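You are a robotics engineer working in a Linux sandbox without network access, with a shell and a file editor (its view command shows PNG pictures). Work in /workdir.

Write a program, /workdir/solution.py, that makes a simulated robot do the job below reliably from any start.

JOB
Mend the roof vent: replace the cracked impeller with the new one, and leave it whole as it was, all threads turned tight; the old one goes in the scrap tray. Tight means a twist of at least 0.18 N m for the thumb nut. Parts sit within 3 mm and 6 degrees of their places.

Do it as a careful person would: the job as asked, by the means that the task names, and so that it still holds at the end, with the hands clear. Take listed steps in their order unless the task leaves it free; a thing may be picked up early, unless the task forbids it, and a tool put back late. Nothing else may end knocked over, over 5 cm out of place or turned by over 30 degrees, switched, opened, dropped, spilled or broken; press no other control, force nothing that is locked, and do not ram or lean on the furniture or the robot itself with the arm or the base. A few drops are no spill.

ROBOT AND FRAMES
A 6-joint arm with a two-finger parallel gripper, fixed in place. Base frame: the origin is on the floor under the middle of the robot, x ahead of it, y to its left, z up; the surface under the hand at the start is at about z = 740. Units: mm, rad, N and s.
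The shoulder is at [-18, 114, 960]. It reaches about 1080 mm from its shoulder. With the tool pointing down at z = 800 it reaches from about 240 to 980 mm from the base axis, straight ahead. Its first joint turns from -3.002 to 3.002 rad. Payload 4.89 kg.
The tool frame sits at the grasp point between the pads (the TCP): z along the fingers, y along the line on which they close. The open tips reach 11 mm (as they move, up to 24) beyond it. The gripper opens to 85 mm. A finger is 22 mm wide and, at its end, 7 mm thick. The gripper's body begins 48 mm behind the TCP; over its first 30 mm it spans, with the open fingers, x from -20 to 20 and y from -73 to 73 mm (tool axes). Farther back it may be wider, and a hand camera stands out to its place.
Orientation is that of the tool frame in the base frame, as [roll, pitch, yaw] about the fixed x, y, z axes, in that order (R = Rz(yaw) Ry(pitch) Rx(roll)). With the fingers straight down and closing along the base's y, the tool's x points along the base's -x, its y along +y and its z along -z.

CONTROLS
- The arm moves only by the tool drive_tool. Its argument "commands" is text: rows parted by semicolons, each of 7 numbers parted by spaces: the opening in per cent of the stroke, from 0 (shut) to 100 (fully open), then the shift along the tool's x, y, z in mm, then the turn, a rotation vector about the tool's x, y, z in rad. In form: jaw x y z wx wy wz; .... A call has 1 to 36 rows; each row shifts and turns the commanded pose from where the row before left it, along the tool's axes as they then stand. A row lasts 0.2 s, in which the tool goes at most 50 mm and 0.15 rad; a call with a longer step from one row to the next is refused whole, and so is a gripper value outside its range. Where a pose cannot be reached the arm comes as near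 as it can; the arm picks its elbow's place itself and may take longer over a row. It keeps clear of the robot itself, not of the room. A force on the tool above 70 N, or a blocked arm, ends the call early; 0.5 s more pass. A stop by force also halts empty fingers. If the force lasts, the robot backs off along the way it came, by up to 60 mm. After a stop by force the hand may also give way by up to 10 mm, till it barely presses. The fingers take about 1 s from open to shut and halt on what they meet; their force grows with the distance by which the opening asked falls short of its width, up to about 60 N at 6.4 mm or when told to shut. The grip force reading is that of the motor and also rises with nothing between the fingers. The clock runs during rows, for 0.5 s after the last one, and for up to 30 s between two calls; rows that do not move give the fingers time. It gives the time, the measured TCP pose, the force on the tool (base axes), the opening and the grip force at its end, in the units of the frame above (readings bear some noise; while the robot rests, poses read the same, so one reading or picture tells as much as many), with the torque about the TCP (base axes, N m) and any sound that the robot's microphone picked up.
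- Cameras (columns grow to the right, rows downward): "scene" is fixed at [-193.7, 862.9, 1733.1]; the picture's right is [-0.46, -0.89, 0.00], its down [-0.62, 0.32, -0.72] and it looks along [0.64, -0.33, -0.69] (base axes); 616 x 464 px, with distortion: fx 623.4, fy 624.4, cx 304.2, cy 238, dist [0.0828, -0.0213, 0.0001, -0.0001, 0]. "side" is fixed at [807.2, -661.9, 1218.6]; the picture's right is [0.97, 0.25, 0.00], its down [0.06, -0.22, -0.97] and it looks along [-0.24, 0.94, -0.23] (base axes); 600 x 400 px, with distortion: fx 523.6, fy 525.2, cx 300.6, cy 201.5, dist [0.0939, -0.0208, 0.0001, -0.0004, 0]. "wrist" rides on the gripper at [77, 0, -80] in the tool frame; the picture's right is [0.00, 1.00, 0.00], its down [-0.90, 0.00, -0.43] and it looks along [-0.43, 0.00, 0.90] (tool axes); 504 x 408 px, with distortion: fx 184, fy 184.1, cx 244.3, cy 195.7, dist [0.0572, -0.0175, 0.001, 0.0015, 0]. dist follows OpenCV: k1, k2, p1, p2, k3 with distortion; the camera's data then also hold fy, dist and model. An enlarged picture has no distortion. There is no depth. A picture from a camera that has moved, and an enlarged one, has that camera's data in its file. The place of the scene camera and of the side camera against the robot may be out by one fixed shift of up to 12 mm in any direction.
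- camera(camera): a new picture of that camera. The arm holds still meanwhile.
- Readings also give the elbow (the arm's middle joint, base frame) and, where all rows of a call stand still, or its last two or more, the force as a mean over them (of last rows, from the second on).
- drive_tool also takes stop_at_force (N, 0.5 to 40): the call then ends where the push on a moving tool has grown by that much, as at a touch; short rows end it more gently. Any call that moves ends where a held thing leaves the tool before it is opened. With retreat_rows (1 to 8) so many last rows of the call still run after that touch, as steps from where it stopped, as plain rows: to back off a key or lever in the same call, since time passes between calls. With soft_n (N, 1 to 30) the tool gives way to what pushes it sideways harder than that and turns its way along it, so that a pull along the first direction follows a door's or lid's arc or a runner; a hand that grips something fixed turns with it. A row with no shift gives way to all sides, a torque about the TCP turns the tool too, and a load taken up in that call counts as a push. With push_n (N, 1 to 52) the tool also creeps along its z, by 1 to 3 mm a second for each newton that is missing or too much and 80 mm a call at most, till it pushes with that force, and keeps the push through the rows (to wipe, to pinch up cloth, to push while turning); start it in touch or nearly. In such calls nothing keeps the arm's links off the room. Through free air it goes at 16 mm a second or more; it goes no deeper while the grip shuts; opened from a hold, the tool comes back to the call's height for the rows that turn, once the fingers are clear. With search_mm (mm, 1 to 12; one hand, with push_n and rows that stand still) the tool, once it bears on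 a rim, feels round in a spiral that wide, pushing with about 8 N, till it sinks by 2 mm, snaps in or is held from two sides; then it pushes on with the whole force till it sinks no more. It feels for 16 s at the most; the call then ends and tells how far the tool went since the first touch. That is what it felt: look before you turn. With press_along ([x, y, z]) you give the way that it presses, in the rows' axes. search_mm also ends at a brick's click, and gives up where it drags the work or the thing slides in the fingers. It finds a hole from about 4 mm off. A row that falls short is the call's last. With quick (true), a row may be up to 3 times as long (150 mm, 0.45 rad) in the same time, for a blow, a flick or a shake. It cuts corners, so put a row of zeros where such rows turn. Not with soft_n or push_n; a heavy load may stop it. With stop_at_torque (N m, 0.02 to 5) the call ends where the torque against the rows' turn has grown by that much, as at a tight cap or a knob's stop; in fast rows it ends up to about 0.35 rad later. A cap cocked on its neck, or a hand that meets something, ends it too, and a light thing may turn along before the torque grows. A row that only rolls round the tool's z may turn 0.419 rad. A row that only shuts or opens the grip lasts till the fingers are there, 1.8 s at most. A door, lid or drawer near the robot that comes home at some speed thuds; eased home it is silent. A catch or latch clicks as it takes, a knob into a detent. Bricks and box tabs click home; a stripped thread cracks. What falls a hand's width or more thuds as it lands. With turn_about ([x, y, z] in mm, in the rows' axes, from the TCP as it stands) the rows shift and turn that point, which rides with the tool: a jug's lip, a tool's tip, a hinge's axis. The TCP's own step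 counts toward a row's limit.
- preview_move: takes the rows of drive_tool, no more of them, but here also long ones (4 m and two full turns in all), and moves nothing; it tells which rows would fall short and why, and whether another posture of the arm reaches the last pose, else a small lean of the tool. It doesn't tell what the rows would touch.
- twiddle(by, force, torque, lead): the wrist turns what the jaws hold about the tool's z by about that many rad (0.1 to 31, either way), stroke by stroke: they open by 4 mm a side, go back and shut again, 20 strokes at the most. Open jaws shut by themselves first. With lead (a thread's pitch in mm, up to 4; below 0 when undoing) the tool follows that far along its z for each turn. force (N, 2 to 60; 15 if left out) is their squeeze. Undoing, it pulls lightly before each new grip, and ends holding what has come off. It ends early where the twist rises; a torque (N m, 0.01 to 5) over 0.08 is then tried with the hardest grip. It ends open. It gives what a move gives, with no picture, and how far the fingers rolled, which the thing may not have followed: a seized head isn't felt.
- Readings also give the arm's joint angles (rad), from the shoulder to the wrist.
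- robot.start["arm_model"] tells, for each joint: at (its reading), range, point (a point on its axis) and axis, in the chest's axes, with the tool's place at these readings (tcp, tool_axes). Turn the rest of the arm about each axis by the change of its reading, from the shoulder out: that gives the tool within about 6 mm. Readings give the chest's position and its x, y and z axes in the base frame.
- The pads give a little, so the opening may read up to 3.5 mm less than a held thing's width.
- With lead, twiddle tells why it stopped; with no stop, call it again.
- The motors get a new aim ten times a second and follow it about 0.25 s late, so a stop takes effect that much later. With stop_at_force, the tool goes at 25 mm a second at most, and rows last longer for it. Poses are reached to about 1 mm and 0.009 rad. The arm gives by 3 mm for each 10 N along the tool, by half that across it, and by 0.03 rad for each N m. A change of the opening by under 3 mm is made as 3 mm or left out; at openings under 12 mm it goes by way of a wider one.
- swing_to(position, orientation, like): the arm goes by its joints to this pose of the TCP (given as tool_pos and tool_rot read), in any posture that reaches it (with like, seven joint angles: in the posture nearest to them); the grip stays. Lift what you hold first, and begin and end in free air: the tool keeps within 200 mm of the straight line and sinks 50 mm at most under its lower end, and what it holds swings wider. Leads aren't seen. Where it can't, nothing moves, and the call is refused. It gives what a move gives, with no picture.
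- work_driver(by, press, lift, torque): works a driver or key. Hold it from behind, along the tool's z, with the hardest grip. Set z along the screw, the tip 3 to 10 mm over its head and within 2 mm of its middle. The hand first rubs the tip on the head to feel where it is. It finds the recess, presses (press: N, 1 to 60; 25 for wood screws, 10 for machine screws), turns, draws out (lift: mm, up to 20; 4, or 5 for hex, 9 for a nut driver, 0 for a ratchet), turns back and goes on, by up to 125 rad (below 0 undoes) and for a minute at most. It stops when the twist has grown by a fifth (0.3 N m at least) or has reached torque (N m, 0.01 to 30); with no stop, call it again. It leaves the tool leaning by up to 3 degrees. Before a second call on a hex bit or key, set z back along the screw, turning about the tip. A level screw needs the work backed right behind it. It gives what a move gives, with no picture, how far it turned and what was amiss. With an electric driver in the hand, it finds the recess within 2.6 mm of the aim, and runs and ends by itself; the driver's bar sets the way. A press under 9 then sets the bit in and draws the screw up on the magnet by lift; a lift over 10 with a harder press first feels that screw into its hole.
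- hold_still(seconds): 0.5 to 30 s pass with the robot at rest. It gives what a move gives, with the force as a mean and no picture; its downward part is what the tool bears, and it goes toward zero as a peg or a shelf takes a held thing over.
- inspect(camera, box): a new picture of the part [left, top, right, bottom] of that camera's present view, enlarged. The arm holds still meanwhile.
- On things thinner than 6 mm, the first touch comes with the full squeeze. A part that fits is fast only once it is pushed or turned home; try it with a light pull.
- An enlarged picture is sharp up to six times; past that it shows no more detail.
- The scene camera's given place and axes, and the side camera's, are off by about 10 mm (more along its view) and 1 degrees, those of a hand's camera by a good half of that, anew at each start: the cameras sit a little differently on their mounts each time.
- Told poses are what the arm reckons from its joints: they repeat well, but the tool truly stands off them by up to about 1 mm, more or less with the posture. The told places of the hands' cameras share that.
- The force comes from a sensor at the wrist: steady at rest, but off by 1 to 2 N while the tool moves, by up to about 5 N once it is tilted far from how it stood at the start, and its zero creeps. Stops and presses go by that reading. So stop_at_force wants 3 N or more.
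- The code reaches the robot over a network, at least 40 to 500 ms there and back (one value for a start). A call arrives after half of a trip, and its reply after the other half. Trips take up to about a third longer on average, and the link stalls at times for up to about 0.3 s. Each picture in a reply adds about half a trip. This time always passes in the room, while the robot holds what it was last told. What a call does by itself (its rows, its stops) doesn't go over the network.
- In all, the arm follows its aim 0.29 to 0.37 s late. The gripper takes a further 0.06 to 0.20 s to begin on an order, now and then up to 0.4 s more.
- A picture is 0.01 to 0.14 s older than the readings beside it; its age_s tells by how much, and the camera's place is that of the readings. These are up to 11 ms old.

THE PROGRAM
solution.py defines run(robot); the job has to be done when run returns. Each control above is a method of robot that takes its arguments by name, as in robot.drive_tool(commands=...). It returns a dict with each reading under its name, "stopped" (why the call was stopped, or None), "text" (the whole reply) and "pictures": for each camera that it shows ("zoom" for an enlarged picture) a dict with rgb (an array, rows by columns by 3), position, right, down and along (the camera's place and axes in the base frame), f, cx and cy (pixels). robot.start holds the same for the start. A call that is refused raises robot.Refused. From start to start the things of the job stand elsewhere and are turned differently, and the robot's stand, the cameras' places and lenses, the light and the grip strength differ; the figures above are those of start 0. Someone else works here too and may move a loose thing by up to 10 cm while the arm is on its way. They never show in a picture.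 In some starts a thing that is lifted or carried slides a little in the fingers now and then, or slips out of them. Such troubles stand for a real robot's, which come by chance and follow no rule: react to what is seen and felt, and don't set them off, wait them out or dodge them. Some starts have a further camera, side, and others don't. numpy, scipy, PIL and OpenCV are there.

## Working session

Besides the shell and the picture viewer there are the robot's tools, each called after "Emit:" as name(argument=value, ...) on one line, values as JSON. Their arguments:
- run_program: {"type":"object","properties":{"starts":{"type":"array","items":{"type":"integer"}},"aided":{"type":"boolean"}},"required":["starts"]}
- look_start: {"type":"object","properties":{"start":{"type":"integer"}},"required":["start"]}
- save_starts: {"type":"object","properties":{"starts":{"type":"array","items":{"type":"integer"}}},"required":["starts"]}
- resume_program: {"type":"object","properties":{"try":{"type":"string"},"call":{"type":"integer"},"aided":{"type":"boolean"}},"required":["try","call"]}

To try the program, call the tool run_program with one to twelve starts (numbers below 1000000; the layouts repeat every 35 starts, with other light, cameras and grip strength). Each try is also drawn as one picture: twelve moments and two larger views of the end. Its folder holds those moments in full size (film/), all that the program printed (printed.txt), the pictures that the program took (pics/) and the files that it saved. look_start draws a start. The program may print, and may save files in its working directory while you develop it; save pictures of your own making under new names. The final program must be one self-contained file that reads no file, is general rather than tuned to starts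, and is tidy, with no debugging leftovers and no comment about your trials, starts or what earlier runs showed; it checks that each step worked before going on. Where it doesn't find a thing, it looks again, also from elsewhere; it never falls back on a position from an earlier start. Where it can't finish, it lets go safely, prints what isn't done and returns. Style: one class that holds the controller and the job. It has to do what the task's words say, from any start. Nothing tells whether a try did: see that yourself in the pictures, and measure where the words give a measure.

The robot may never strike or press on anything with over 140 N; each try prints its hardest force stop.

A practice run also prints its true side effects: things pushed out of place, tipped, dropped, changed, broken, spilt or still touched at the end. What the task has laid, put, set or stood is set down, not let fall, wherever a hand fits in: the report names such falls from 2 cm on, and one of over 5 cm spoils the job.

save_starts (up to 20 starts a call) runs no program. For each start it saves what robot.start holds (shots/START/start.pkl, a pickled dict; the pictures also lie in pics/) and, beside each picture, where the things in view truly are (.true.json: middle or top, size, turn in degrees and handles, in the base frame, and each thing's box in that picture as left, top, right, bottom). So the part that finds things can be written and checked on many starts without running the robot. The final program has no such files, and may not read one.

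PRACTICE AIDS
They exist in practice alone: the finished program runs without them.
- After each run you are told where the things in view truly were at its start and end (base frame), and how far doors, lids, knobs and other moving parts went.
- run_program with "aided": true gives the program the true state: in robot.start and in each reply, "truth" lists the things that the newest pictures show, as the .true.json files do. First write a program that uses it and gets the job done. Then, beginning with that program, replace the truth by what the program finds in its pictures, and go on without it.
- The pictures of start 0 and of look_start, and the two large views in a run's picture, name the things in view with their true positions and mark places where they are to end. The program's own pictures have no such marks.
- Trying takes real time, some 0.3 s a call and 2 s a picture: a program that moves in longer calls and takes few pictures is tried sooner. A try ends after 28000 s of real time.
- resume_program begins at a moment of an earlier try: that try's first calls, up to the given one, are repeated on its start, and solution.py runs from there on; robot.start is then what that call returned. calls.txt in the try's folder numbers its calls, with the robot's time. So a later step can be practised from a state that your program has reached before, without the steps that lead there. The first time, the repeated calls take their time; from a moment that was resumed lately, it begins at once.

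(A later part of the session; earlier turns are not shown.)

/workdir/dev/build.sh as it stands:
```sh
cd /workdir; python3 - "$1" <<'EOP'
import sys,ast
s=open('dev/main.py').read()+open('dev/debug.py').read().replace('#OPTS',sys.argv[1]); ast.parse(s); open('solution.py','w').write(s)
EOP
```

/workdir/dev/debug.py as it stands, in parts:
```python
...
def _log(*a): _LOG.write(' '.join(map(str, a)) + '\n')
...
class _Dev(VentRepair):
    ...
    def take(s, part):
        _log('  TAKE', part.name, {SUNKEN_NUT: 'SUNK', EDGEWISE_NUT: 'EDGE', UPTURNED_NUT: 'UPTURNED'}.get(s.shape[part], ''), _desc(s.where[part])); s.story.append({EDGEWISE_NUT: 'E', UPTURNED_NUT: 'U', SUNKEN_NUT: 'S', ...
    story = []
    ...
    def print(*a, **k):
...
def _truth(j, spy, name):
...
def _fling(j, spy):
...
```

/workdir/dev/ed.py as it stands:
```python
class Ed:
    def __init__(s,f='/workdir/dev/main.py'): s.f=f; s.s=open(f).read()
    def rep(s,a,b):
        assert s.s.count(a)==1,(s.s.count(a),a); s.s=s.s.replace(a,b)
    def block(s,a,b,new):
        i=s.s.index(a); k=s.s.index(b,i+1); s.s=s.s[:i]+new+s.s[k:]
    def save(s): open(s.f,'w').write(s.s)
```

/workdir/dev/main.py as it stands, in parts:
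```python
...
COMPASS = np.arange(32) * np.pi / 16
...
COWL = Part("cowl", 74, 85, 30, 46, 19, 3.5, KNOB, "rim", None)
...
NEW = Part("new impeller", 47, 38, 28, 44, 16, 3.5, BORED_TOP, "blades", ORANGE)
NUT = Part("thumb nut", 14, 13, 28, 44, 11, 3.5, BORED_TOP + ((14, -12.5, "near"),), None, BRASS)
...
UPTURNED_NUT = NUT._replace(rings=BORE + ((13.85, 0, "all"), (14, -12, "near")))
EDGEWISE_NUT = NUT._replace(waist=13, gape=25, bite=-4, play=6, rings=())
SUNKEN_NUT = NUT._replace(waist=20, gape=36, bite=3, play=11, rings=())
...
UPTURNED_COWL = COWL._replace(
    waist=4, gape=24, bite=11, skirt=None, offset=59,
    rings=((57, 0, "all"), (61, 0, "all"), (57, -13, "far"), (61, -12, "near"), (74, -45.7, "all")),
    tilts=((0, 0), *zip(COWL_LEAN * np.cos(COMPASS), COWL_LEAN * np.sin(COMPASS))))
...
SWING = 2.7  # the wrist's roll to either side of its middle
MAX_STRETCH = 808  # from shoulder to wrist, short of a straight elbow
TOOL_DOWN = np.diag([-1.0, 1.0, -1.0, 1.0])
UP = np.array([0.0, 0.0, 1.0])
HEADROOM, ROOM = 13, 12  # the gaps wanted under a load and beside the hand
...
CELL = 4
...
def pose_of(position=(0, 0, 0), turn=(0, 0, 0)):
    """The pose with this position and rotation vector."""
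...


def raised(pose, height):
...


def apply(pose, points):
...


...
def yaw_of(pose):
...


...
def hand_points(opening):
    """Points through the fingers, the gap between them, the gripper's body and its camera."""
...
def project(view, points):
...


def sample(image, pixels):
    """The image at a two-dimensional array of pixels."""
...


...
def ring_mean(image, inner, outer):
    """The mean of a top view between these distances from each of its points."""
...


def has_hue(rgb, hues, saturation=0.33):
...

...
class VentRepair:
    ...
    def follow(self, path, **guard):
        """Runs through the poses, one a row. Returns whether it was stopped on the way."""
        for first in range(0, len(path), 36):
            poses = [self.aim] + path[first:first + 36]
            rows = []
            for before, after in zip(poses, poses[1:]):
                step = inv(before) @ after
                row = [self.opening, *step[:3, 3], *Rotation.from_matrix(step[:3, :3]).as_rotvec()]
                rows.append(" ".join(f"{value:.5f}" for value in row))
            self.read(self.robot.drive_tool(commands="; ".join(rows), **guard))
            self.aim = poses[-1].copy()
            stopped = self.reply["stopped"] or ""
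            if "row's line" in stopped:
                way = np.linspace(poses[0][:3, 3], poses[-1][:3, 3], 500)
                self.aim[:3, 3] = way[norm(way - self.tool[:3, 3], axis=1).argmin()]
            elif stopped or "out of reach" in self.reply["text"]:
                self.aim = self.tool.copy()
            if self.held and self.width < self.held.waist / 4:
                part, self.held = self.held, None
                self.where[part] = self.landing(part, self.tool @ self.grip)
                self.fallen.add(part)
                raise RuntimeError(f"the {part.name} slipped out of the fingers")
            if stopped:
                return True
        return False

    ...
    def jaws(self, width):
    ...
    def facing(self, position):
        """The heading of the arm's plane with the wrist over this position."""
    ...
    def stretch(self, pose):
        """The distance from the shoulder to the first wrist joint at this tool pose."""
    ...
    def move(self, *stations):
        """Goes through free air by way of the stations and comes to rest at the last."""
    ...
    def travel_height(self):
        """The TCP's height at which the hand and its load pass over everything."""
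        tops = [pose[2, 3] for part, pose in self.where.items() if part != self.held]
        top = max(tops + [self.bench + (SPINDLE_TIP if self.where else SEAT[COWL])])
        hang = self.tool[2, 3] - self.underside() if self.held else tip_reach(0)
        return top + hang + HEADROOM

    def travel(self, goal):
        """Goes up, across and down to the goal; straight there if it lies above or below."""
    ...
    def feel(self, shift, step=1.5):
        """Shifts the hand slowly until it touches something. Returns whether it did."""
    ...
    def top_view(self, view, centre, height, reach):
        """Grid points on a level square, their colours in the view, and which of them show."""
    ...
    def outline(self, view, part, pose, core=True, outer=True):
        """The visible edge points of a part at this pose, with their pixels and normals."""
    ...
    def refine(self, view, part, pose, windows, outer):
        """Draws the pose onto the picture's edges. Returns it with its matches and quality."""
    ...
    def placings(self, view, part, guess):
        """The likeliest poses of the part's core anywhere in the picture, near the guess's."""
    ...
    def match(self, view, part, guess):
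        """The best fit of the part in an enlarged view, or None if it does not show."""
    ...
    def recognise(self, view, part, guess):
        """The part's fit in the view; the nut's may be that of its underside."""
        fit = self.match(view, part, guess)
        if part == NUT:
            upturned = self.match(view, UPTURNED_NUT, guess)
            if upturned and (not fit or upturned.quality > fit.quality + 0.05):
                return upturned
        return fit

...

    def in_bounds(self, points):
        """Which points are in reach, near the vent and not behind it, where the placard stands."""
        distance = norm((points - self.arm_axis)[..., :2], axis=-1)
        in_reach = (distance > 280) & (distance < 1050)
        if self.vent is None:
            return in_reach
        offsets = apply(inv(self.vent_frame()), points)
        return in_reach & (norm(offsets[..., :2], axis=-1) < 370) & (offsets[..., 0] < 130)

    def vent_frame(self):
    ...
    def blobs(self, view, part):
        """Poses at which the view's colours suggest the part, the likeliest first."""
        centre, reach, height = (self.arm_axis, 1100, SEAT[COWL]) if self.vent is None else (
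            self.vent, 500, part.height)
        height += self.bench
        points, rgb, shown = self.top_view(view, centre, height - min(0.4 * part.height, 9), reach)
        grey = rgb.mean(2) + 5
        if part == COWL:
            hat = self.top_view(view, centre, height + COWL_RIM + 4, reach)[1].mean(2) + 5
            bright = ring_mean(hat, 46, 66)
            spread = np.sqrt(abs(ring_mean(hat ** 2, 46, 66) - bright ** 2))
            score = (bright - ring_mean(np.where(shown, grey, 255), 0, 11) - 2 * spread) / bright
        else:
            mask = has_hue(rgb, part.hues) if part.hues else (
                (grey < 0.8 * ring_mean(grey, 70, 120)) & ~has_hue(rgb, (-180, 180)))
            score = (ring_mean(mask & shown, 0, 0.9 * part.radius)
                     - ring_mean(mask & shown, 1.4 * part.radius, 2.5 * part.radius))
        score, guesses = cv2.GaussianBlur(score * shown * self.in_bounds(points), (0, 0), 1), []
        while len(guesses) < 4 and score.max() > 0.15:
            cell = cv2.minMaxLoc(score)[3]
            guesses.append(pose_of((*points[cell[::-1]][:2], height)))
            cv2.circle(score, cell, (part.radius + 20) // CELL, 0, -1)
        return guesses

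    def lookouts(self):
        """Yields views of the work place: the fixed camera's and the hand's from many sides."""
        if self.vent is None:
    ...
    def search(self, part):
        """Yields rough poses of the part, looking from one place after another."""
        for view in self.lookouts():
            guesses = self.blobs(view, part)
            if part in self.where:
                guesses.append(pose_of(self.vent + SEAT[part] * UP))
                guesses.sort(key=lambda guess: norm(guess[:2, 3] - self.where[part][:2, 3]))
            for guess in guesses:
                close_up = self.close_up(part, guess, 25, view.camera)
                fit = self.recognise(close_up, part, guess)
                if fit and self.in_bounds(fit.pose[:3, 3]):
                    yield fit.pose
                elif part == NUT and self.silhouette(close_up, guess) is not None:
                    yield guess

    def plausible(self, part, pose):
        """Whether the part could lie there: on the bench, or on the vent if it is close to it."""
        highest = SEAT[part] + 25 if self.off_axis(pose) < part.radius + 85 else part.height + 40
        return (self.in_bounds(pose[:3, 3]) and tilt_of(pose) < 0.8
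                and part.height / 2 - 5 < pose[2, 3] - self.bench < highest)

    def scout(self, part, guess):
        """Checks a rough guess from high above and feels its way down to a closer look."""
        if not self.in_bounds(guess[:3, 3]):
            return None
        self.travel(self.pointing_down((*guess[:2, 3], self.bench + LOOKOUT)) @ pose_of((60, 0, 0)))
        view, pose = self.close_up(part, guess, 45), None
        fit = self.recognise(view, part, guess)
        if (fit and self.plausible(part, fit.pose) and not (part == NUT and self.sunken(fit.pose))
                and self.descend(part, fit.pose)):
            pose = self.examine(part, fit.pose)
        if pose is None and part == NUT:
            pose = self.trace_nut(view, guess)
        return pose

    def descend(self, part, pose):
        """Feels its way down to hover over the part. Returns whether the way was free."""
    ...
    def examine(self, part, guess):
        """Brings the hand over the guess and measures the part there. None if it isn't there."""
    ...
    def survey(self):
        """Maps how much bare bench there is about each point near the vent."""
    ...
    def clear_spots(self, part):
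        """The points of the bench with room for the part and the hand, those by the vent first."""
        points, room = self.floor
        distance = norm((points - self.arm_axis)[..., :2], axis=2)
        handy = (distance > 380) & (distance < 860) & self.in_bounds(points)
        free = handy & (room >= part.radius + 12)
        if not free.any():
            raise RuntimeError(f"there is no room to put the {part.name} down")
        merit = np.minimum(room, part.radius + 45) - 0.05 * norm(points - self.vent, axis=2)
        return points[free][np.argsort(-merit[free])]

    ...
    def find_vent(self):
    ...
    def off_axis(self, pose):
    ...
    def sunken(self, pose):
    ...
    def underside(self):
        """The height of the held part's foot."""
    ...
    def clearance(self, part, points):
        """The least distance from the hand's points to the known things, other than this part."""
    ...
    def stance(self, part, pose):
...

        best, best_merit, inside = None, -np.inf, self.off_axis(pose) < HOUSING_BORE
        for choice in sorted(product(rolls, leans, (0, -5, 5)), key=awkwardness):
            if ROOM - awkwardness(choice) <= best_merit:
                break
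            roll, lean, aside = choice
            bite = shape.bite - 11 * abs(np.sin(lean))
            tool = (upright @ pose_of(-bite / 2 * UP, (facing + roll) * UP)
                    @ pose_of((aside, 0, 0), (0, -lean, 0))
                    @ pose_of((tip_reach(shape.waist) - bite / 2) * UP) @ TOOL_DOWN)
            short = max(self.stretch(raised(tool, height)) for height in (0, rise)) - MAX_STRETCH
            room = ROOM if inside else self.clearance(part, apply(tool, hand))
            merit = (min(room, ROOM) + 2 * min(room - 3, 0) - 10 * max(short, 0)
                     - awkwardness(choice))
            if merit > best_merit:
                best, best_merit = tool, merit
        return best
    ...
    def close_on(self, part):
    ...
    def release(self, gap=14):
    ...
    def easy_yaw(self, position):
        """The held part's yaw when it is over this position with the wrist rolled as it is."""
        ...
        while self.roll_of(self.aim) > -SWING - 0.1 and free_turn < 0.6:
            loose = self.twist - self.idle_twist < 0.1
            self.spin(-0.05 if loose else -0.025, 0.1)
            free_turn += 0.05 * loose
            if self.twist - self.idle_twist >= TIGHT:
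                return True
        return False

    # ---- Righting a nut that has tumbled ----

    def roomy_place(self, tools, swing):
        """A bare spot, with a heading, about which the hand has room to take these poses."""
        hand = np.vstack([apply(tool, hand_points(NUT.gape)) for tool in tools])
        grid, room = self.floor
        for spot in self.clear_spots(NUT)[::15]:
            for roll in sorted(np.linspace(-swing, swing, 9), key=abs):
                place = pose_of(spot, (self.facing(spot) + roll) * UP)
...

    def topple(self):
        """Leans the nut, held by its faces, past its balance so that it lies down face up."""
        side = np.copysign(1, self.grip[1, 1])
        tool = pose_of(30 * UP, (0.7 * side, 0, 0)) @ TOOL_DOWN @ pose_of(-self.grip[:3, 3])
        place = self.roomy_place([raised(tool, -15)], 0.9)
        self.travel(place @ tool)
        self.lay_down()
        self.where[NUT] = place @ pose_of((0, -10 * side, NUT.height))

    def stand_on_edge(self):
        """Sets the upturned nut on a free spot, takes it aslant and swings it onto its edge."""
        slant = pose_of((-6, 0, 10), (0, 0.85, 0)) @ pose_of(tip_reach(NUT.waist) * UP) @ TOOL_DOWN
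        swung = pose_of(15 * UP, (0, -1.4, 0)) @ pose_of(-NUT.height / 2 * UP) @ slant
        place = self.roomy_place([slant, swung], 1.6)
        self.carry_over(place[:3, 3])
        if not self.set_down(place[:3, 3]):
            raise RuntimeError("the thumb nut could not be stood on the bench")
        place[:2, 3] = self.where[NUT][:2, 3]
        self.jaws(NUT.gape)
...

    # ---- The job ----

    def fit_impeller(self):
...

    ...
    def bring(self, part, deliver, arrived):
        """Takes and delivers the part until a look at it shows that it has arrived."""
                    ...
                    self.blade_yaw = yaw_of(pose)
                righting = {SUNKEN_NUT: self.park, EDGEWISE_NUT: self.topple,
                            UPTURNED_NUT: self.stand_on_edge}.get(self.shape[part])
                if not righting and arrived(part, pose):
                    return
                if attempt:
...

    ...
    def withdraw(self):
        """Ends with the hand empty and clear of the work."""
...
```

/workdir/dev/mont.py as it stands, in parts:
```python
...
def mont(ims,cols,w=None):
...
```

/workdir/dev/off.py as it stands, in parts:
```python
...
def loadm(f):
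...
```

View /tmp/a.png

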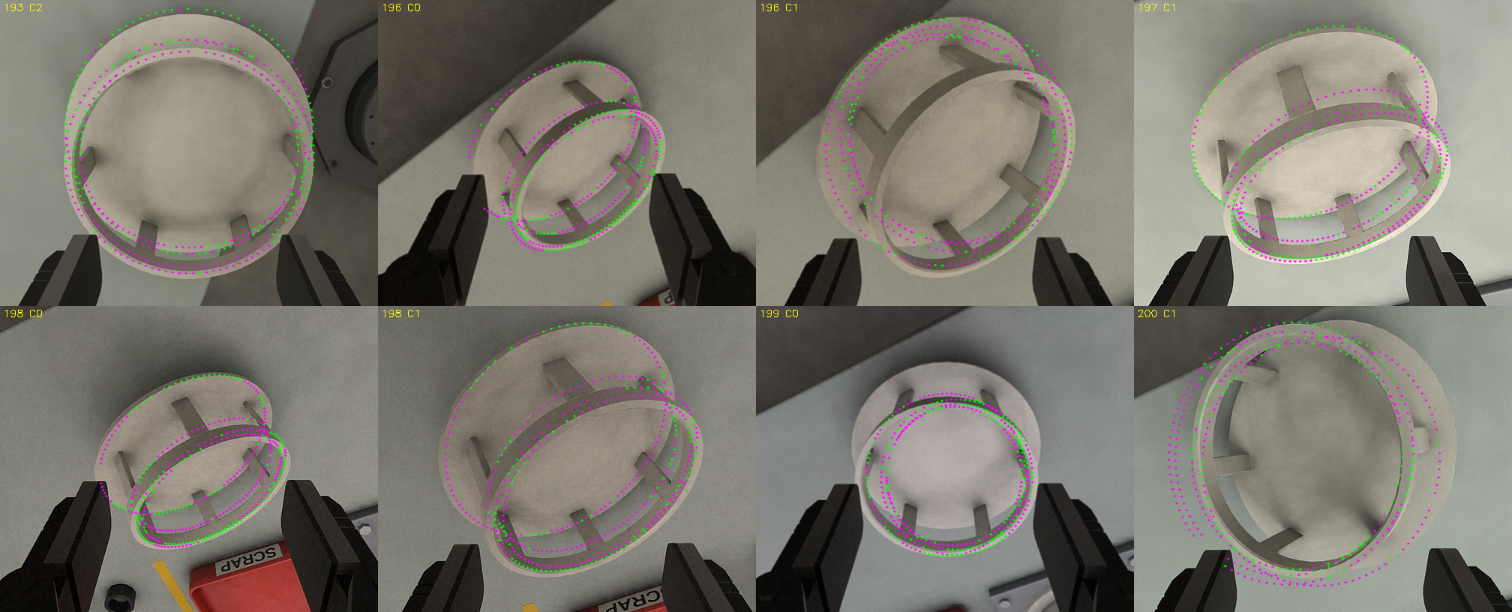

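```bash
cd /workdir/dev; python3 - <<'E'
from ed import Ed
e=Ed()
e.rep('''        fits = []
        for pose in self.placings(view, part, guess):
            fit = self.refine(view, part, pose, (5, 3, 2), outer=False)
''','''        fits, windows = [], (20, 14, 9, 9, 5, 3, 2) if part == UPTURNED_COWL else (5, 3, 2)
        for pose in self.placings(view, part, guess):
            fit = self.refine(view, part, pose, windows, outer=False)
''')
e.save()
E
cat > t13.py <<'E'
from off import *
ims=[]
for s in (193,194,196,197,198,199,200):
    for tag in ('L0','L2','L4','L5','L6'):
        j,v,_,d=loadm(f'/workdir/runs/038_start{s}/u{tag}.pkl'); t=d['truth']
        pts,rgb,shown=j.top_view(v,j.vent,j.bench+55,500)
        c=cv2.GaussianBlur(rgb.astype(np.float32),(0,0),1)+5; warm=np.log(c[...,0]/c[...,1]); grey=c.mean(2)
        near=shown&(norm(pts[...,:2]-j.vent[:2],axis=2)<280)
        w0,g0=np.median(warm[near]),np.median(grey[near])
        ins=norm(pts[...,:2]-t['centre'][:2],axis=2)<50
        mask=(warm>w0+0.03)&(warm<w0+0.25)&(grey>0.7*g0)
        sc=(ring_mean(mask&shown,0,0.9*74)-ring_mean(mask&shown,1.4*74,2.5*74))*shown*j.in_bounds(pts)
        cell=cv2.minMaxLoc(cv2.GaussianBlur(sc,(0,0),1))[3][::-1]
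        print(s,tag,'shown %.1f'%shown[ins].mean(),'dw %.3f g %.2f'%(np.median(warm[ins])-w0,np.median(grey[ins])/g0),'peak %.2f'%sc[cell],(pts[cell][:2]-t['centre'][:2]).round())
        if tag in('L0','L5'): im=rgb[:,:,::-1].copy(); im[mask&shown]=(0,255,0); ims.append(im)
cv2.imwrite('/tmp/a.png',mont(ims,7))
E
python3 t13.py; python3 t11.py C0,C3 | cut -c1-90
```

```text
193 L0 shown 0.0 dw 0.012 g 0.04 peak 0.51 [189. 217.]
193 L2 shown 0.0 dw -0.009 g 0.04 peak 0.40 [209. 221.]
193 L4 shown 1.0 dw 0.057 g 1.05 peak 0.95 [-7.  9.]
193 L5 shown 0.6 dw 0.055 g 1.06 peak 0.62 [17.  5.]
193 L6 shown 1.0 dw 0.017 g 1.28 peak 0.24 [-91. 297.]
194 L0 shown 0.2 dw -0.011 g 0.03 peak 0.40 [179. 167.]
194 L2 shown 0.0 dw -0.038 g 0.03 peak 0.65 [419. 167.]
194 L4 shown 1.0 dw 0.054 g 1.12 peak 1.00 [-5.  3.]
194 L5 shown 0.8 dw 0.045 g 1.21 peak 0.74 [15. -5.]
194 L6 shown 1.0 dw 0.005 g 1.33 peak 0.26 [479. 119.]
196 L0 shown 0.2 dw -0.011 g 0.03 peak 0.48 [ 67. 324.]
196 L2 shown 0.0 dw -0.021 g 0.03 peak 0.48 [ 95. 324.]
196 L4 shown 0.0 dw -0.011 g 0.03 peak 0.15 [-57.  72.]
196 L5 shown 1.0 dw 0.055 g 0.99 peak 0.97 [ 3. -0.]
196 L6 shown 1.0 dw 0.051 g 0.91 peak 0.88 [-5. 20.]
197 L0 shown 0.5 dw 0.053 g 0.43 peak 0.52 [16.  7.]
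197 L2 shown 0.0 dw 0.009 g 0.03 peak 0.50 [155. 195.]
197 L4 shown 1.0 dw 0.048 g 1.03 peak 0.86 [-5.  2.]
197 L5 shown 1.0 dw 0.002 g 1.04 peak 0.17 [ 7. -6.]
197 L6 shown 1.0 dw 0.044 g 1.05 peak 0.89 [-17. -18.]
198 L0 shown 0.7 dw 0.050 g 1.14 peak 0.70 [ 4. 30.]
198 L2 shown 0.0 dw -0.035 g 0.03 peak 0.45 [240. 282.]
198 L4 shown 0.1 dw -0.010 g 0.03 peak 0.33 [-24.  41.]
198 L5 shown 1.0 dw 0.053 g 0.98 peak 0.88 [-1. -3.]
198 L6 shown 1.0 dw 0.052 g 1.02 peak 0.93 [  3. -19.]
199 L0 shown 0.3 dw 0.014 g 0.03 peak 0.45 [148. 213.]
199 L2 shown 0.0 dw -0.001 g 0.03 peak 0.51 [192. 393.]
199 L4 shown 0.9 dw 0.053 g 1.25 peak 0.94 [-12.  13.]
199 L5 shown 1.0 dw 0.054 g 1.18 peak 0.99 [ 0. -3.]
199 L6 shown 1.0 dw 0.018 g 1.20 peak 0.15 [344.  25.]
200 L0 shown 0.0 dw 0.038 g 0.03 peak 0.58 [175. 412.]
200 L2 shown 0.0 dw -0.002 g 0.03 peak 0.32 [359.  72.]
200 L4 shown 0.0 dw 0.040 g 0.03 peak 0.16 [  3. 397.]
200 L5 shown 1.0 dw 0.056 g 0.87 peak 0.90 [3. 1.]
200 L6 shown 1.0 dw 0.040 g 0.86 peak 0.85 [-5.  1.]
193 C0 (0.75, array([-0.9 , -0.01,  0.42]), 0.2) 0 0.9s upright None
193 C3 None 0 0.9s upright None
194 C0 (0.75, array([ 0.44, -0.14, -0.06]), 0.1) 0 0.9s upright None
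194 C3 None 0 0.9s upright None
196 C0 (0.67, array([ 1.24,  1.2 , -0.41]), 30.3) 31 0.9s upright None
196 C3 None 31 0.9s upright None
197 C0 (0.68, array([ 1.68, -0.19, -1.44]), 30.3) 31 0.9s upright None
197 C3 (0.79, array([ 0.74, -1.03, -0.41]), 30.6) 31 0.9s upright None
198 C0 (0.68, array([ 1.15,  1.02, -0.46]), 30.2) 31 0.9s upright None
198 C3 (0.75, array([1.18, 0.49, 0.25]), 30.2) 31 0.9s upright None
199 C0 None 0 0.8s upright None
199 C3 None 0 0.8s upright None
200 C0 (0.84, array([-0.77, -0.25, -0.49]), 30.3) 31 0.6s upright None
200 C3 (0.6, array([-1.21, -0.25, -0.46]), 30.3) 31 0.8s upright None
```

```bash
cd /workdir/dev; cp main_v5.py main.py; python3 - <<'E'
from ed import Ed
e=Ed()
e.rep('''# stands out below. hues: its colour in degrees, or None for dull and dark.
Part = namedtuple("Part", "name radius height waist gape bite play rings skirt hues")
''','''# stands out below. hues: its colour in degrees, or None for dull. offset: how far from its axis it
# is gripped.
Part = namedtuple("Part", "name radius height waist gape bite play rings skirt hues offset",
                  defaults=[0])
''')
e.rep('''COWL_RIM = -36.4
''','''# The cowl on its head stands on its knob or leans on knob and hat, with its foot ring on top. It
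# is taken by that ring's wall, and then clasped between ring and hat to be turned over.
FOOT_RING = ((57, 0, "all"), (61, 0, "all"), (57, -13, "far"), (61, -12, "near"))
UPTURNED_COWL = COWL._replace(waist=4, gape=24, bite=11, skirt=None, offset=59,
                              rings=FOOT_RING + ((74, -45.7, "all"),))
CLASPED_COWL = COWL._replace(waist=55, gape=76, play=8, rings=())
COWL_RIM, COWL_LEAN = -36.4, 0.53
''')
e.rep('''        if distance > 2 * radius:
''','''        if distance > 2 * radius and not part.offset:
''')
e.rep('''def line(start, end, count):
''','''def on_its_head(lean):
    """The upturned cowl's pose, tipped toward x about the edge of its knob."""
    return pose_of(turn=(0, lean, 0)) @ pose_of((-14, 0, COWL.height))


def line(start, end, count):
''')
e.rep('''    def with_blades_placed(self''','''    def headstands(self, view, guess):
        """The likeliest poses near the guess of the cowl on its head, level or leaning."""
        field, found = cv2.GaussianBlur(view.field, (0, 0), 2), []
        shifts = np.array([[(x, y, 0)] for x, y in product(range(-45, 46, 3), repeat=2)])
        for lean, heading in ((0, 0), *product([COWL_LEAN], COMPASS)):
            pose = pose_of(self.bench * UP, heading * UP) @ on_its_head(lean)
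            pose[:2, 3] = guess[:2, 3]
            points, _, normals = self.outline(view, UPTURNED_COWL, pose)
            if len(points) > 100:
                x, y = normals.T
                edges = sample(field, project(view, apply(pose, points) + shifts))
                scores = (edges * np.c_[x * x - y * y, 2 * x * y]).mean((1, 2))
                found.append((scores.max(), pose_of(shifts[scores.argmax(), 0]) @ pose))
        return [pose for _, pose in sorted(found, key=lambda entry: -entry[0])[:3]]

    def with_blades_placed(self''')
e.rep('''        fits = []
        for pose in self.placings(view, part, guess):
            fit = self.refine(view, part, pose, (5, 3, 2), outer=False)
''','''        if part == UPTURNED_COWL:
            poses, windows = self.headstands(view, guess), (12, 9, 5, 3, 2)
        else:
            poses, windows = self.placings(view, part, guess), (5, 3, 2)
        fits = []
        for pose in poses:
            fit = self.refine(view, part, pose, windows, outer=False)
''')
e.save()
E
python3 t11.py C0,C1,C2,C3,S | cut -c1-90
```

```text
193 C0 (0.75, array([-0.9 , -0.01,  0.42]), 0.2) 0 0.8s upright None
193 C1 (0.81, array([-0.91, -0.04,  0.82]), 0.3) 0 0.8s upright None
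193 C2 (0.78, array([-0.87,  0.21,  0.84]), 0.3) 0 0.9s upright None
193 C3 (0.79, array([-1.41,  0.23,  0.71]), 0.1) 0 0.9s upright None
193 S (0.73, array([-14.91,   4.76, -10.86]), 0.4) 0 1.0s upright None
194 C0 (0.75, array([ 0.45, -0.13, -0.06]), 0.1) 0 0.9s upright None
194 C1 (0.82, array([ 0.22, -0.34,  0.16]), 0.2) 0 0.8s upright None
194 C2 (0.77, array([ 0.45, -0.41,  0.17]), 0.1) 0 1.0s upright None
194 C3 (0.8, array([ 0.56, -0.21,  0.28]), 0.1) 0 0.9s upright None
194 S None 0 1.0s upright None
196 C0 (0.67, array([ 1.24,  1.2 , -0.42]), 30.3) 31 0.9s upright None
196 C1 (0.7, array([ 1.23,  1.03, -0.17]), 30.4) 31 0.9s upright None
196 C2 (0.62, array([ 0.92,  1.24, -0.2 ]), 30.3) 31 1.0s upright None
196 C3 (0.7, array([ 0.89,  0.93, -0.08]), 30.5) 31 0.9s upright None
196 S (0.81, array([ 13.64,   4.73, -10.78]), 29.3) 31 0.9s upright None
197 C0 (0.69, array([ 1.66, -0.18, -1.38]), 30.3) 31 0.8s upright None
197 C1 (0.74, array([ 1.37, -0.2 , -0.89]), 30.3) 31 0.9s upright None
197 C2 (0.76, array([ 1.15, -1.14, -1.14]), 30.6) 31 0.9s upright None
197 C3 (0.79, array([ 0.74, -1.03, -0.41]), 30.6) 31 0.9s upright None
197 S (0.8, array([-17.42, -15.95,   8.69]), 30.7) 31 1.0s upright None
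198 C0 (0.68, array([ 1.14,  1.02, -0.42]), 30.2) 31 0.9s upright None
198 C1 (0.69, array([0.82, 1.03, 0.16]), 30.3) 31 0.9s upright None
198 C2 (0.76, array([0.75, 0.2 , 0.03]), 30.4) 31 1.0s upright None
198 C3 (0.76, array([1.17, 0.47, 0.26]), 30.2) 31 0.9s upright None
198 S (0.75, array([ 10.54, -23.36,   2.81]), 31.0) 31 1.0s upright None
199 C0 (0.71, array([-0.48, -0.45,  0.3 ]), 0.2) 0 0.9s upright None
199 C1 (0.72, array([-0.74, -0.6 ,  0.58]), 0.1) 0 0.9s upright None
199 C2 (0.73, array([-0.65, -0.58,  0.6 ]), 0.1) 0 0.9s upright None
199 C3 (0.74, array([-0.53, -0.48,  0.51]), 0.1) 0 0.9s upright None
199 S (0.6, array([-17.67,   4.91,  -7.73]), 0.8) 0 1.0s upright None
200 C0 (0.83, array([-0.77, -0.25, -0.51]), 30.3) 31 0.8s upright None
200 C1 (0.8, array([-0.86, -0.21, -0.47]), 30.4) 31 0.8s upright None
200 C2 (0.86, array([-0.97, -0.44, -0.55]), 30.4) 31 0.8s upright None
200 C3 (0.6, array([-1.2 , -0.26, -0.47]), 30.3) 31 0.9s upright None
200 S (0.7, array([-1.02,  6.21,  3.03]), 30.0) 31 1.0s upright None
```

```bash
cd /workdir/dev; grep -n "in_bounds" main.py; python3 - <<'E'
from ed import Ed
e=Ed()
e.rep('''UPTURNED_COWL = COWL._replace(waist=4, gape=24, bite=11, skirt=None, offset=59,
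''','''UPTURNED_COWL = COWL._replace(waist=4, bite=11, skirt=None, offset=59,
''')
e.rep('''MAX_STRETCH = 808  # from shoulder to wrist, short of a straight elbow
''','''MIN_STRETCH, MAX_STRETCH = 220, 808  # from shoulder to wrist, short of the elbow's ends
''')
e.rep('self.width < self.held.waist / 4','self.width < self.shape[self.held].waist / 4')
e.rep('''        tops = [pose[2, 3] for part, pose in self.where.items() if part != self.held]
''','''        tops = [pose[2, 3] + self.shape[part].offset * norm(pose[2, :2])
                for part, pose in self.where.items() if part != self.held]
''')
e.rep('''        """The part's fit in the view; the nut's may be that of its underside."""
        fit = self.match(view, part, guess)
''','''        """The part's fit in the view; the nut's or the cowl's may be that of its underside."""
        fit = self.match(view, part, guess)
        if part == COWL and not fit and self.vent is not None:
            upturned = self.match(view, UPTURNED_COWL, guess)
            if upturned and self.off_axis(upturned.pose) > 100:
                return upturned
''')
e.rep('''    def in_bounds(self, points):
''','''    def in_bounds(self, part, points):
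''')
e.rep('''        return in_reach & (norm(offsets[..., :2], axis=-1) < 370) & (offsets[..., 0] < 130)
''','''        near = norm(offsets[..., :2], axis=-1) < 356 + part.radius
        return in_reach & near & (offsets[..., 0] < 130)
''')
e.block('''        grey = rgb.mean(2) + 5
        if part == COWL:''','''        while len(guesses) < 4''','''        grey = rgb.mean(2) + 5
        if part.hues:
            mask = has_hue(rgb, part.hues)
        elif part == COWL:  # as pale as the bench, but warmer
            red, green, _ = cv2.split(cv2.GaussianBlur(rgb.astype(np.float32), (0, 0), 1) + 5)
            usual = shown & (norm((points - centre)[..., :2], axis=2) < 0.55 * reach)
            mask = ((red / green > 1.03 * np.median((red / green)[usual]))
                    & (grey > 0.7 * np.median(grey[usual])))
        else:
            mask = (grey < 0.8 * ring_mean(grey, 70, 120)) & ~has_hue(rgb, (-180, 180))
        score = (ring_mean(mask & shown, 0, 0.9 * part.radius)
                 - ring_mean(mask & shown, 1.4 * part.radius, 2.5 * part.radius))
        if part == COWL:
            hat = self.top_view(view, centre, height + COWL_RIM + 4, reach)[1].mean(2) + 5
            bright = ring_mean(hat, 46, 66)
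            spread = np.sqrt(abs(ring_mean(hat ** 2, 46, 66) - bright ** 2))
            knob = (bright - ring_mean(np.where(shown, grey, 255), 0, 11) - 2 * spread) / bright
            score = np.maximum(knob, score) if COWL in self.fallen else knob
        score, guesses = cv2.GaussianBlur(score * shown * self.in_bounds(part, points), (0, 0), 1), []
''')
e.rep('if fit and self.in_bounds(fit.pose[:3, 3]):','if fit and self.in_bounds(part, fit.pose[:3, 3]):')
e.rep('return (self.in_bounds(pose[:3, 3]) and','return (self.in_bounds(part, pose[:3, 3]) and')
e.rep('if not self.in_bounds(guess[:3, 3]):','if not self.in_bounds(part, guess[:3, 3]):')
e.rep('& self.in_bounds(points)\n        free','& self.in_bounds(part, points)\n        free')
e.rep('''        if (fit and self.plausible(part, fit.pose) and not (part == NUT and self.sunken(fit.pose))
                and self.descend(part, fit.pose)):
            pose = self.examine(part, fit.pose)
''','''        if fit and self.plausible(part, fit.pose) and not (part == NUT and self.sunken(fit.pose)):
            self.shape[part] = fit.model
            pose = self.examine(part, fit.pose) if self.descend(part, fit.pose) else None
''')
e.rep('pose_of((aside, 0, 0), (0, -lean, 0))','pose_of((aside, shape.offset, 0), (0, -lean, 0))')
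e.block('''    # ---- Righting a nut that has tumbled ----''','''    def topple(self):''','''    # ---- Righting what has tumbled ----

    def roomy_place(self, tools, swing, opening):
        """A bare spot, with a heading, about which the hand has room to take these poses."""
        hand = np.vstack([apply(tool, hand_points(opening)) for tool in tools])
        grid, room = self.floor
        for spot in self.clear_spots(self.held)[::15]:
            for roll in sorted(np.linspace(-swing, swing, 9), key=abs):
                place = pose_of(spot, (self.facing(spot) + roll) * UP)
                points = apply(place, hand)
                low = points[points[:, 2] < self.bench + NEW.height + ROOM]
                bare = sample(room.astype(np.float32), (low - grid[0, 0])[None, :, :2] / CELL).min()
                stretches = [self.stretch(raised(place @ tool, 90)) for tool in tools]
                if (bare > 4 and self.clearance(self.held, points) > ROOM
                        and MIN_STRETCH < min(stretches) and max(stretches) < MAX_STRETCH):
                    return place
        raise RuntimeError(f"there is no room to turn the {self.held.name} over")

    def lay_down(self):
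        """Lowers the part, held askew, onto the bench, lets go and draws the fingers back."""
        if not self.feel(-30 * UP):
            raise RuntimeError(f"the {self.held.name} did not meet the bench")
        self.fallen.add(self.held)
        self.release()
        self.move(self.aim @ pose_of(-40 * UP))

''')
e.rep('self.roomy_place([raised(tool, -15)], 0.9)','self.roomy_place([raised(tool, -15)], 0.9, NUT.gape)')
e.rep('self.roomy_place([slant, swung], 1.6)','self.roomy_place([slant, swung], 1.6, NUT.gape)')
e.rep('''    # ---- The job ----
''','''    def turn_over(self):
        """Leans the upturned cowl away from the arm, clasps its high side and rolls it upright."""
        leaning = on_its_head(COWL_LEAN)
        high_side = leaning @ pose_of((-70, 0, -28), (0, -np.pi / 2, 0))
        tools = [high_side @ pose_of(turn=roll * UP) @ TOOL_DOWN for roll in (np.pi / 2, -np.pi / 2)]
        place = self.roomy_place(tools, 0.4, CLASPED_COWL.gape)
        before, after = (place @ tool for tool in tools)
        turn = pose_of(turn=(self.easy_yaw(place[:3, 3]) - yaw_of(place)) * UP)
        self.travel(raised(place @ leaning @ turn @ inv(self.grip), 15))
        self.lay_down()
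        self.shape[COWL], start = CLASPED_COWL, before @ pose_of(-45 * UP)
        self.jaws(CLASPED_COWL.gape)
        self.move(raised(self.aim, 60), raised(start, 110), start)
        self.feel(before[:3, 3] - start[:3, 3], 3)
        self.close_on(COWL)
        self.move(raised(before, 60), raised(after, 60), raised(after, 15))
        self.lay_down()
        self.where[COWL] = place @ pose_of(COWL.height * UP)

    # ---- The job ----
''')
e.rep('''                righting = {SUNKEN_NUT: self.park, EDGEWISE_NUT: self.topple,
                            UPTURNED_NUT: self.stand_on_edge}.get(self.shape[part])
''','''                righting = {SUNKEN_NUT: self.park, EDGEWISE_NUT: self.topple,
                            UPTURNED_NUT: self.stand_on_edge,
                            UPTURNED_COWL: self.turn_over}.get(self.shape[part])
''')
e.save()
E
python3 -c "import main"; cat >> debug.py <<'E'
def upright(j, spy):
    global print
    loud = print
    def quiet(*a, **k): _log('PRINT', *a); j.story.append('[' + ' '.join(map(str, a))[9:50] + ']' if 'Setback' in str(a[0]) else '')
    j.find_vent(); j.survey()
    for n in range(MAXDROP):
        t = _fling(j, spy)
        if not t: break
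        j.story.clear(); print = quiet; _log('==== RESCUE', spy.n)
        survey, j.survey = j.survey, lambda: None
        try: j.bring(COWL, j.park, j.parked); ok = True
        except (RuntimeError, LookupError) as e: ok = False; j.story.append(str(e))
        j.survey = survey; print = loud; t = _truth(j, spy, 'cowl')
        print('   ', ok, ''.join(j.story)[:200], t and t['tilt'])
        if not ok: break
    j.withdraw()
E
sed -i "s/{EDGEWISE_NUT: 'E', /{UPTURNED_COWL: 'C', EDGEWISE_NUT: 'E', /" debug.py; sh build.sh "EXP='upright';MAXDROP=1"
```

```text
639:    def in_bounds(self, points):
670:        score, guesses = cv2.GaussianBlur(score * shown * self.in_bounds(points), (0, 0), 1), []
704:                if fit and self.in_bounds(fit.pose[:3, 3]):
712:        return (self.in_bounds(pose[:3, 3]) and tilt_of(pose) < 0.8
717:        if not self.in_bounds(guess[:3, 3]):
875:        handy = (distance > 380) & (distance < 860) & self.in_bounds(points)
```

Emit:
run_program(starts=[193,197,200], aided=true)

```text
start 193: the program ran to its end; ended at 204 s after 110 calls; force stops 0; side effects: none; picture: runs/039_start193/film.png
truly, at the start (base frame, mm): new impeller middle [503.0, 812.0, 759.0], turned 122.0 degrees; vent cowl middle [598.0, 647.0, 831.0], turned -45.0 degrees; cracked impeller middle [598.0, 646.0, 795.0], turned -45.0 degrees; scrap top [725.0, 506.0, 744.0], turned -45.0 degrees; lock collar middle [792.0, 354.0, 748.0], turned -45.0 degrees; red valve middle [851.0, 300.0, 779.0], turned -45.0 degrees
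truly, at the end (base frame, mm): new impeller middle [503.0, 812.0, 759.0], turned 122.0 degrees; thumb nut middle [598.0, 647.0, 821.0], turned -45.0 degrees; vent cowl middle [474.0, 460.0, 782.0], turned 32.0 degrees; cracked impeller middle [598.0, 646.0, 795.0], turned -45.0 degrees; scrap top [725.0, 506.0, 744.0], turned -45.0 degrees; scrap tray middle [725.0, 506.0, 755.0], turned -45.0 degrees; lock collar middle [792.0, 354.0, 748.0], turned -45.0 degrees
[40 t68.1] FLUNG r299/180
[108 t200.5]     True C 0

start 197: the program ran to its end; ended at 250 s after 138 calls; force stops 0; side effects: none; picture: runs/039_start197/film.png
truly, at the start (base frame, mm): new impeller middle [385.0, 648.0, 759.0], turned 76.0 degrees; vent cowl middle [598.0, 576.0, 831.0], turned -45.0 degrees; cracked impeller middle [598.0, 575.0, 795.0], turned -45.0 degrees; scrap top [725.0, 435.0, 744.0], turned -45.0 degrees
truly, at the end (base frame, mm): new impeller middle [385.0, 648.0, 759.0], turned 76.0 degrees; thumb nut middle [598.0, 576.0, 821.0], turned -45.0 degrees; vent cowl middle [531.0, 316.0, 782.0], turned 82.0 degrees; cracked impeller middle [598.0, 575.0, 795.0], turned -45.0 degrees; scrap top [725.0, 435.0, 744.0], turned -45.0 degrees; scrap tray middle [725.0, 435.0, 755.0], turned -45.0 degrees; lock collar middle [792.0, 283.0, 748.0], turned -45.0 degrees
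[40 t69.0] FLUNG r283/180
[136 t245.8]     True C[the cowl slipped out of the fingers]C 0

start 200: the program ran to its end; ended at 274 s after 119 calls; force stops 0; side effects: none; picture: runs/039_start200/film.png
truly, at the start (base frame, mm): new impeller middle [469.0, 824.0, 759.0], turned -63.0 degrees; vent cowl middle [598.0, 647.0, 831.0], turned -45.0 degrees; cracked impeller middle [598.0, 646.0, 795.0], turned -45.0 degrees; scrap top [725.0, 506.0, 744.0], turned -45.0 degrees
truly, at the end (base frame, mm): new impeller middle [469.0, 824.0, 759.0], turned -63.0 degrees; thumb nut middle [598.0, 647.0, 821.0], turned -45.0 degrees; vent cowl middle [276.0, 593.0, 782.0], turned -74.0 degrees; cracked impeller middle [598.0, 646.0, 795.0], turned -45.0 degrees; scrap top [725.0, 506.0, 744.0], turned -45.0 degrees; scrap tray middle [725.0, 506.0, 755.0], turned -45.0 degrees; lock collar middle [792.0, 354.0, 748.0], turned -45.0 degrees; leaflet middle [791.0, 819.0, 873.0], turned -29.0 degrees
[40 t86.0] FLUNG r237/149
[117 t267.6]     True C 0
```

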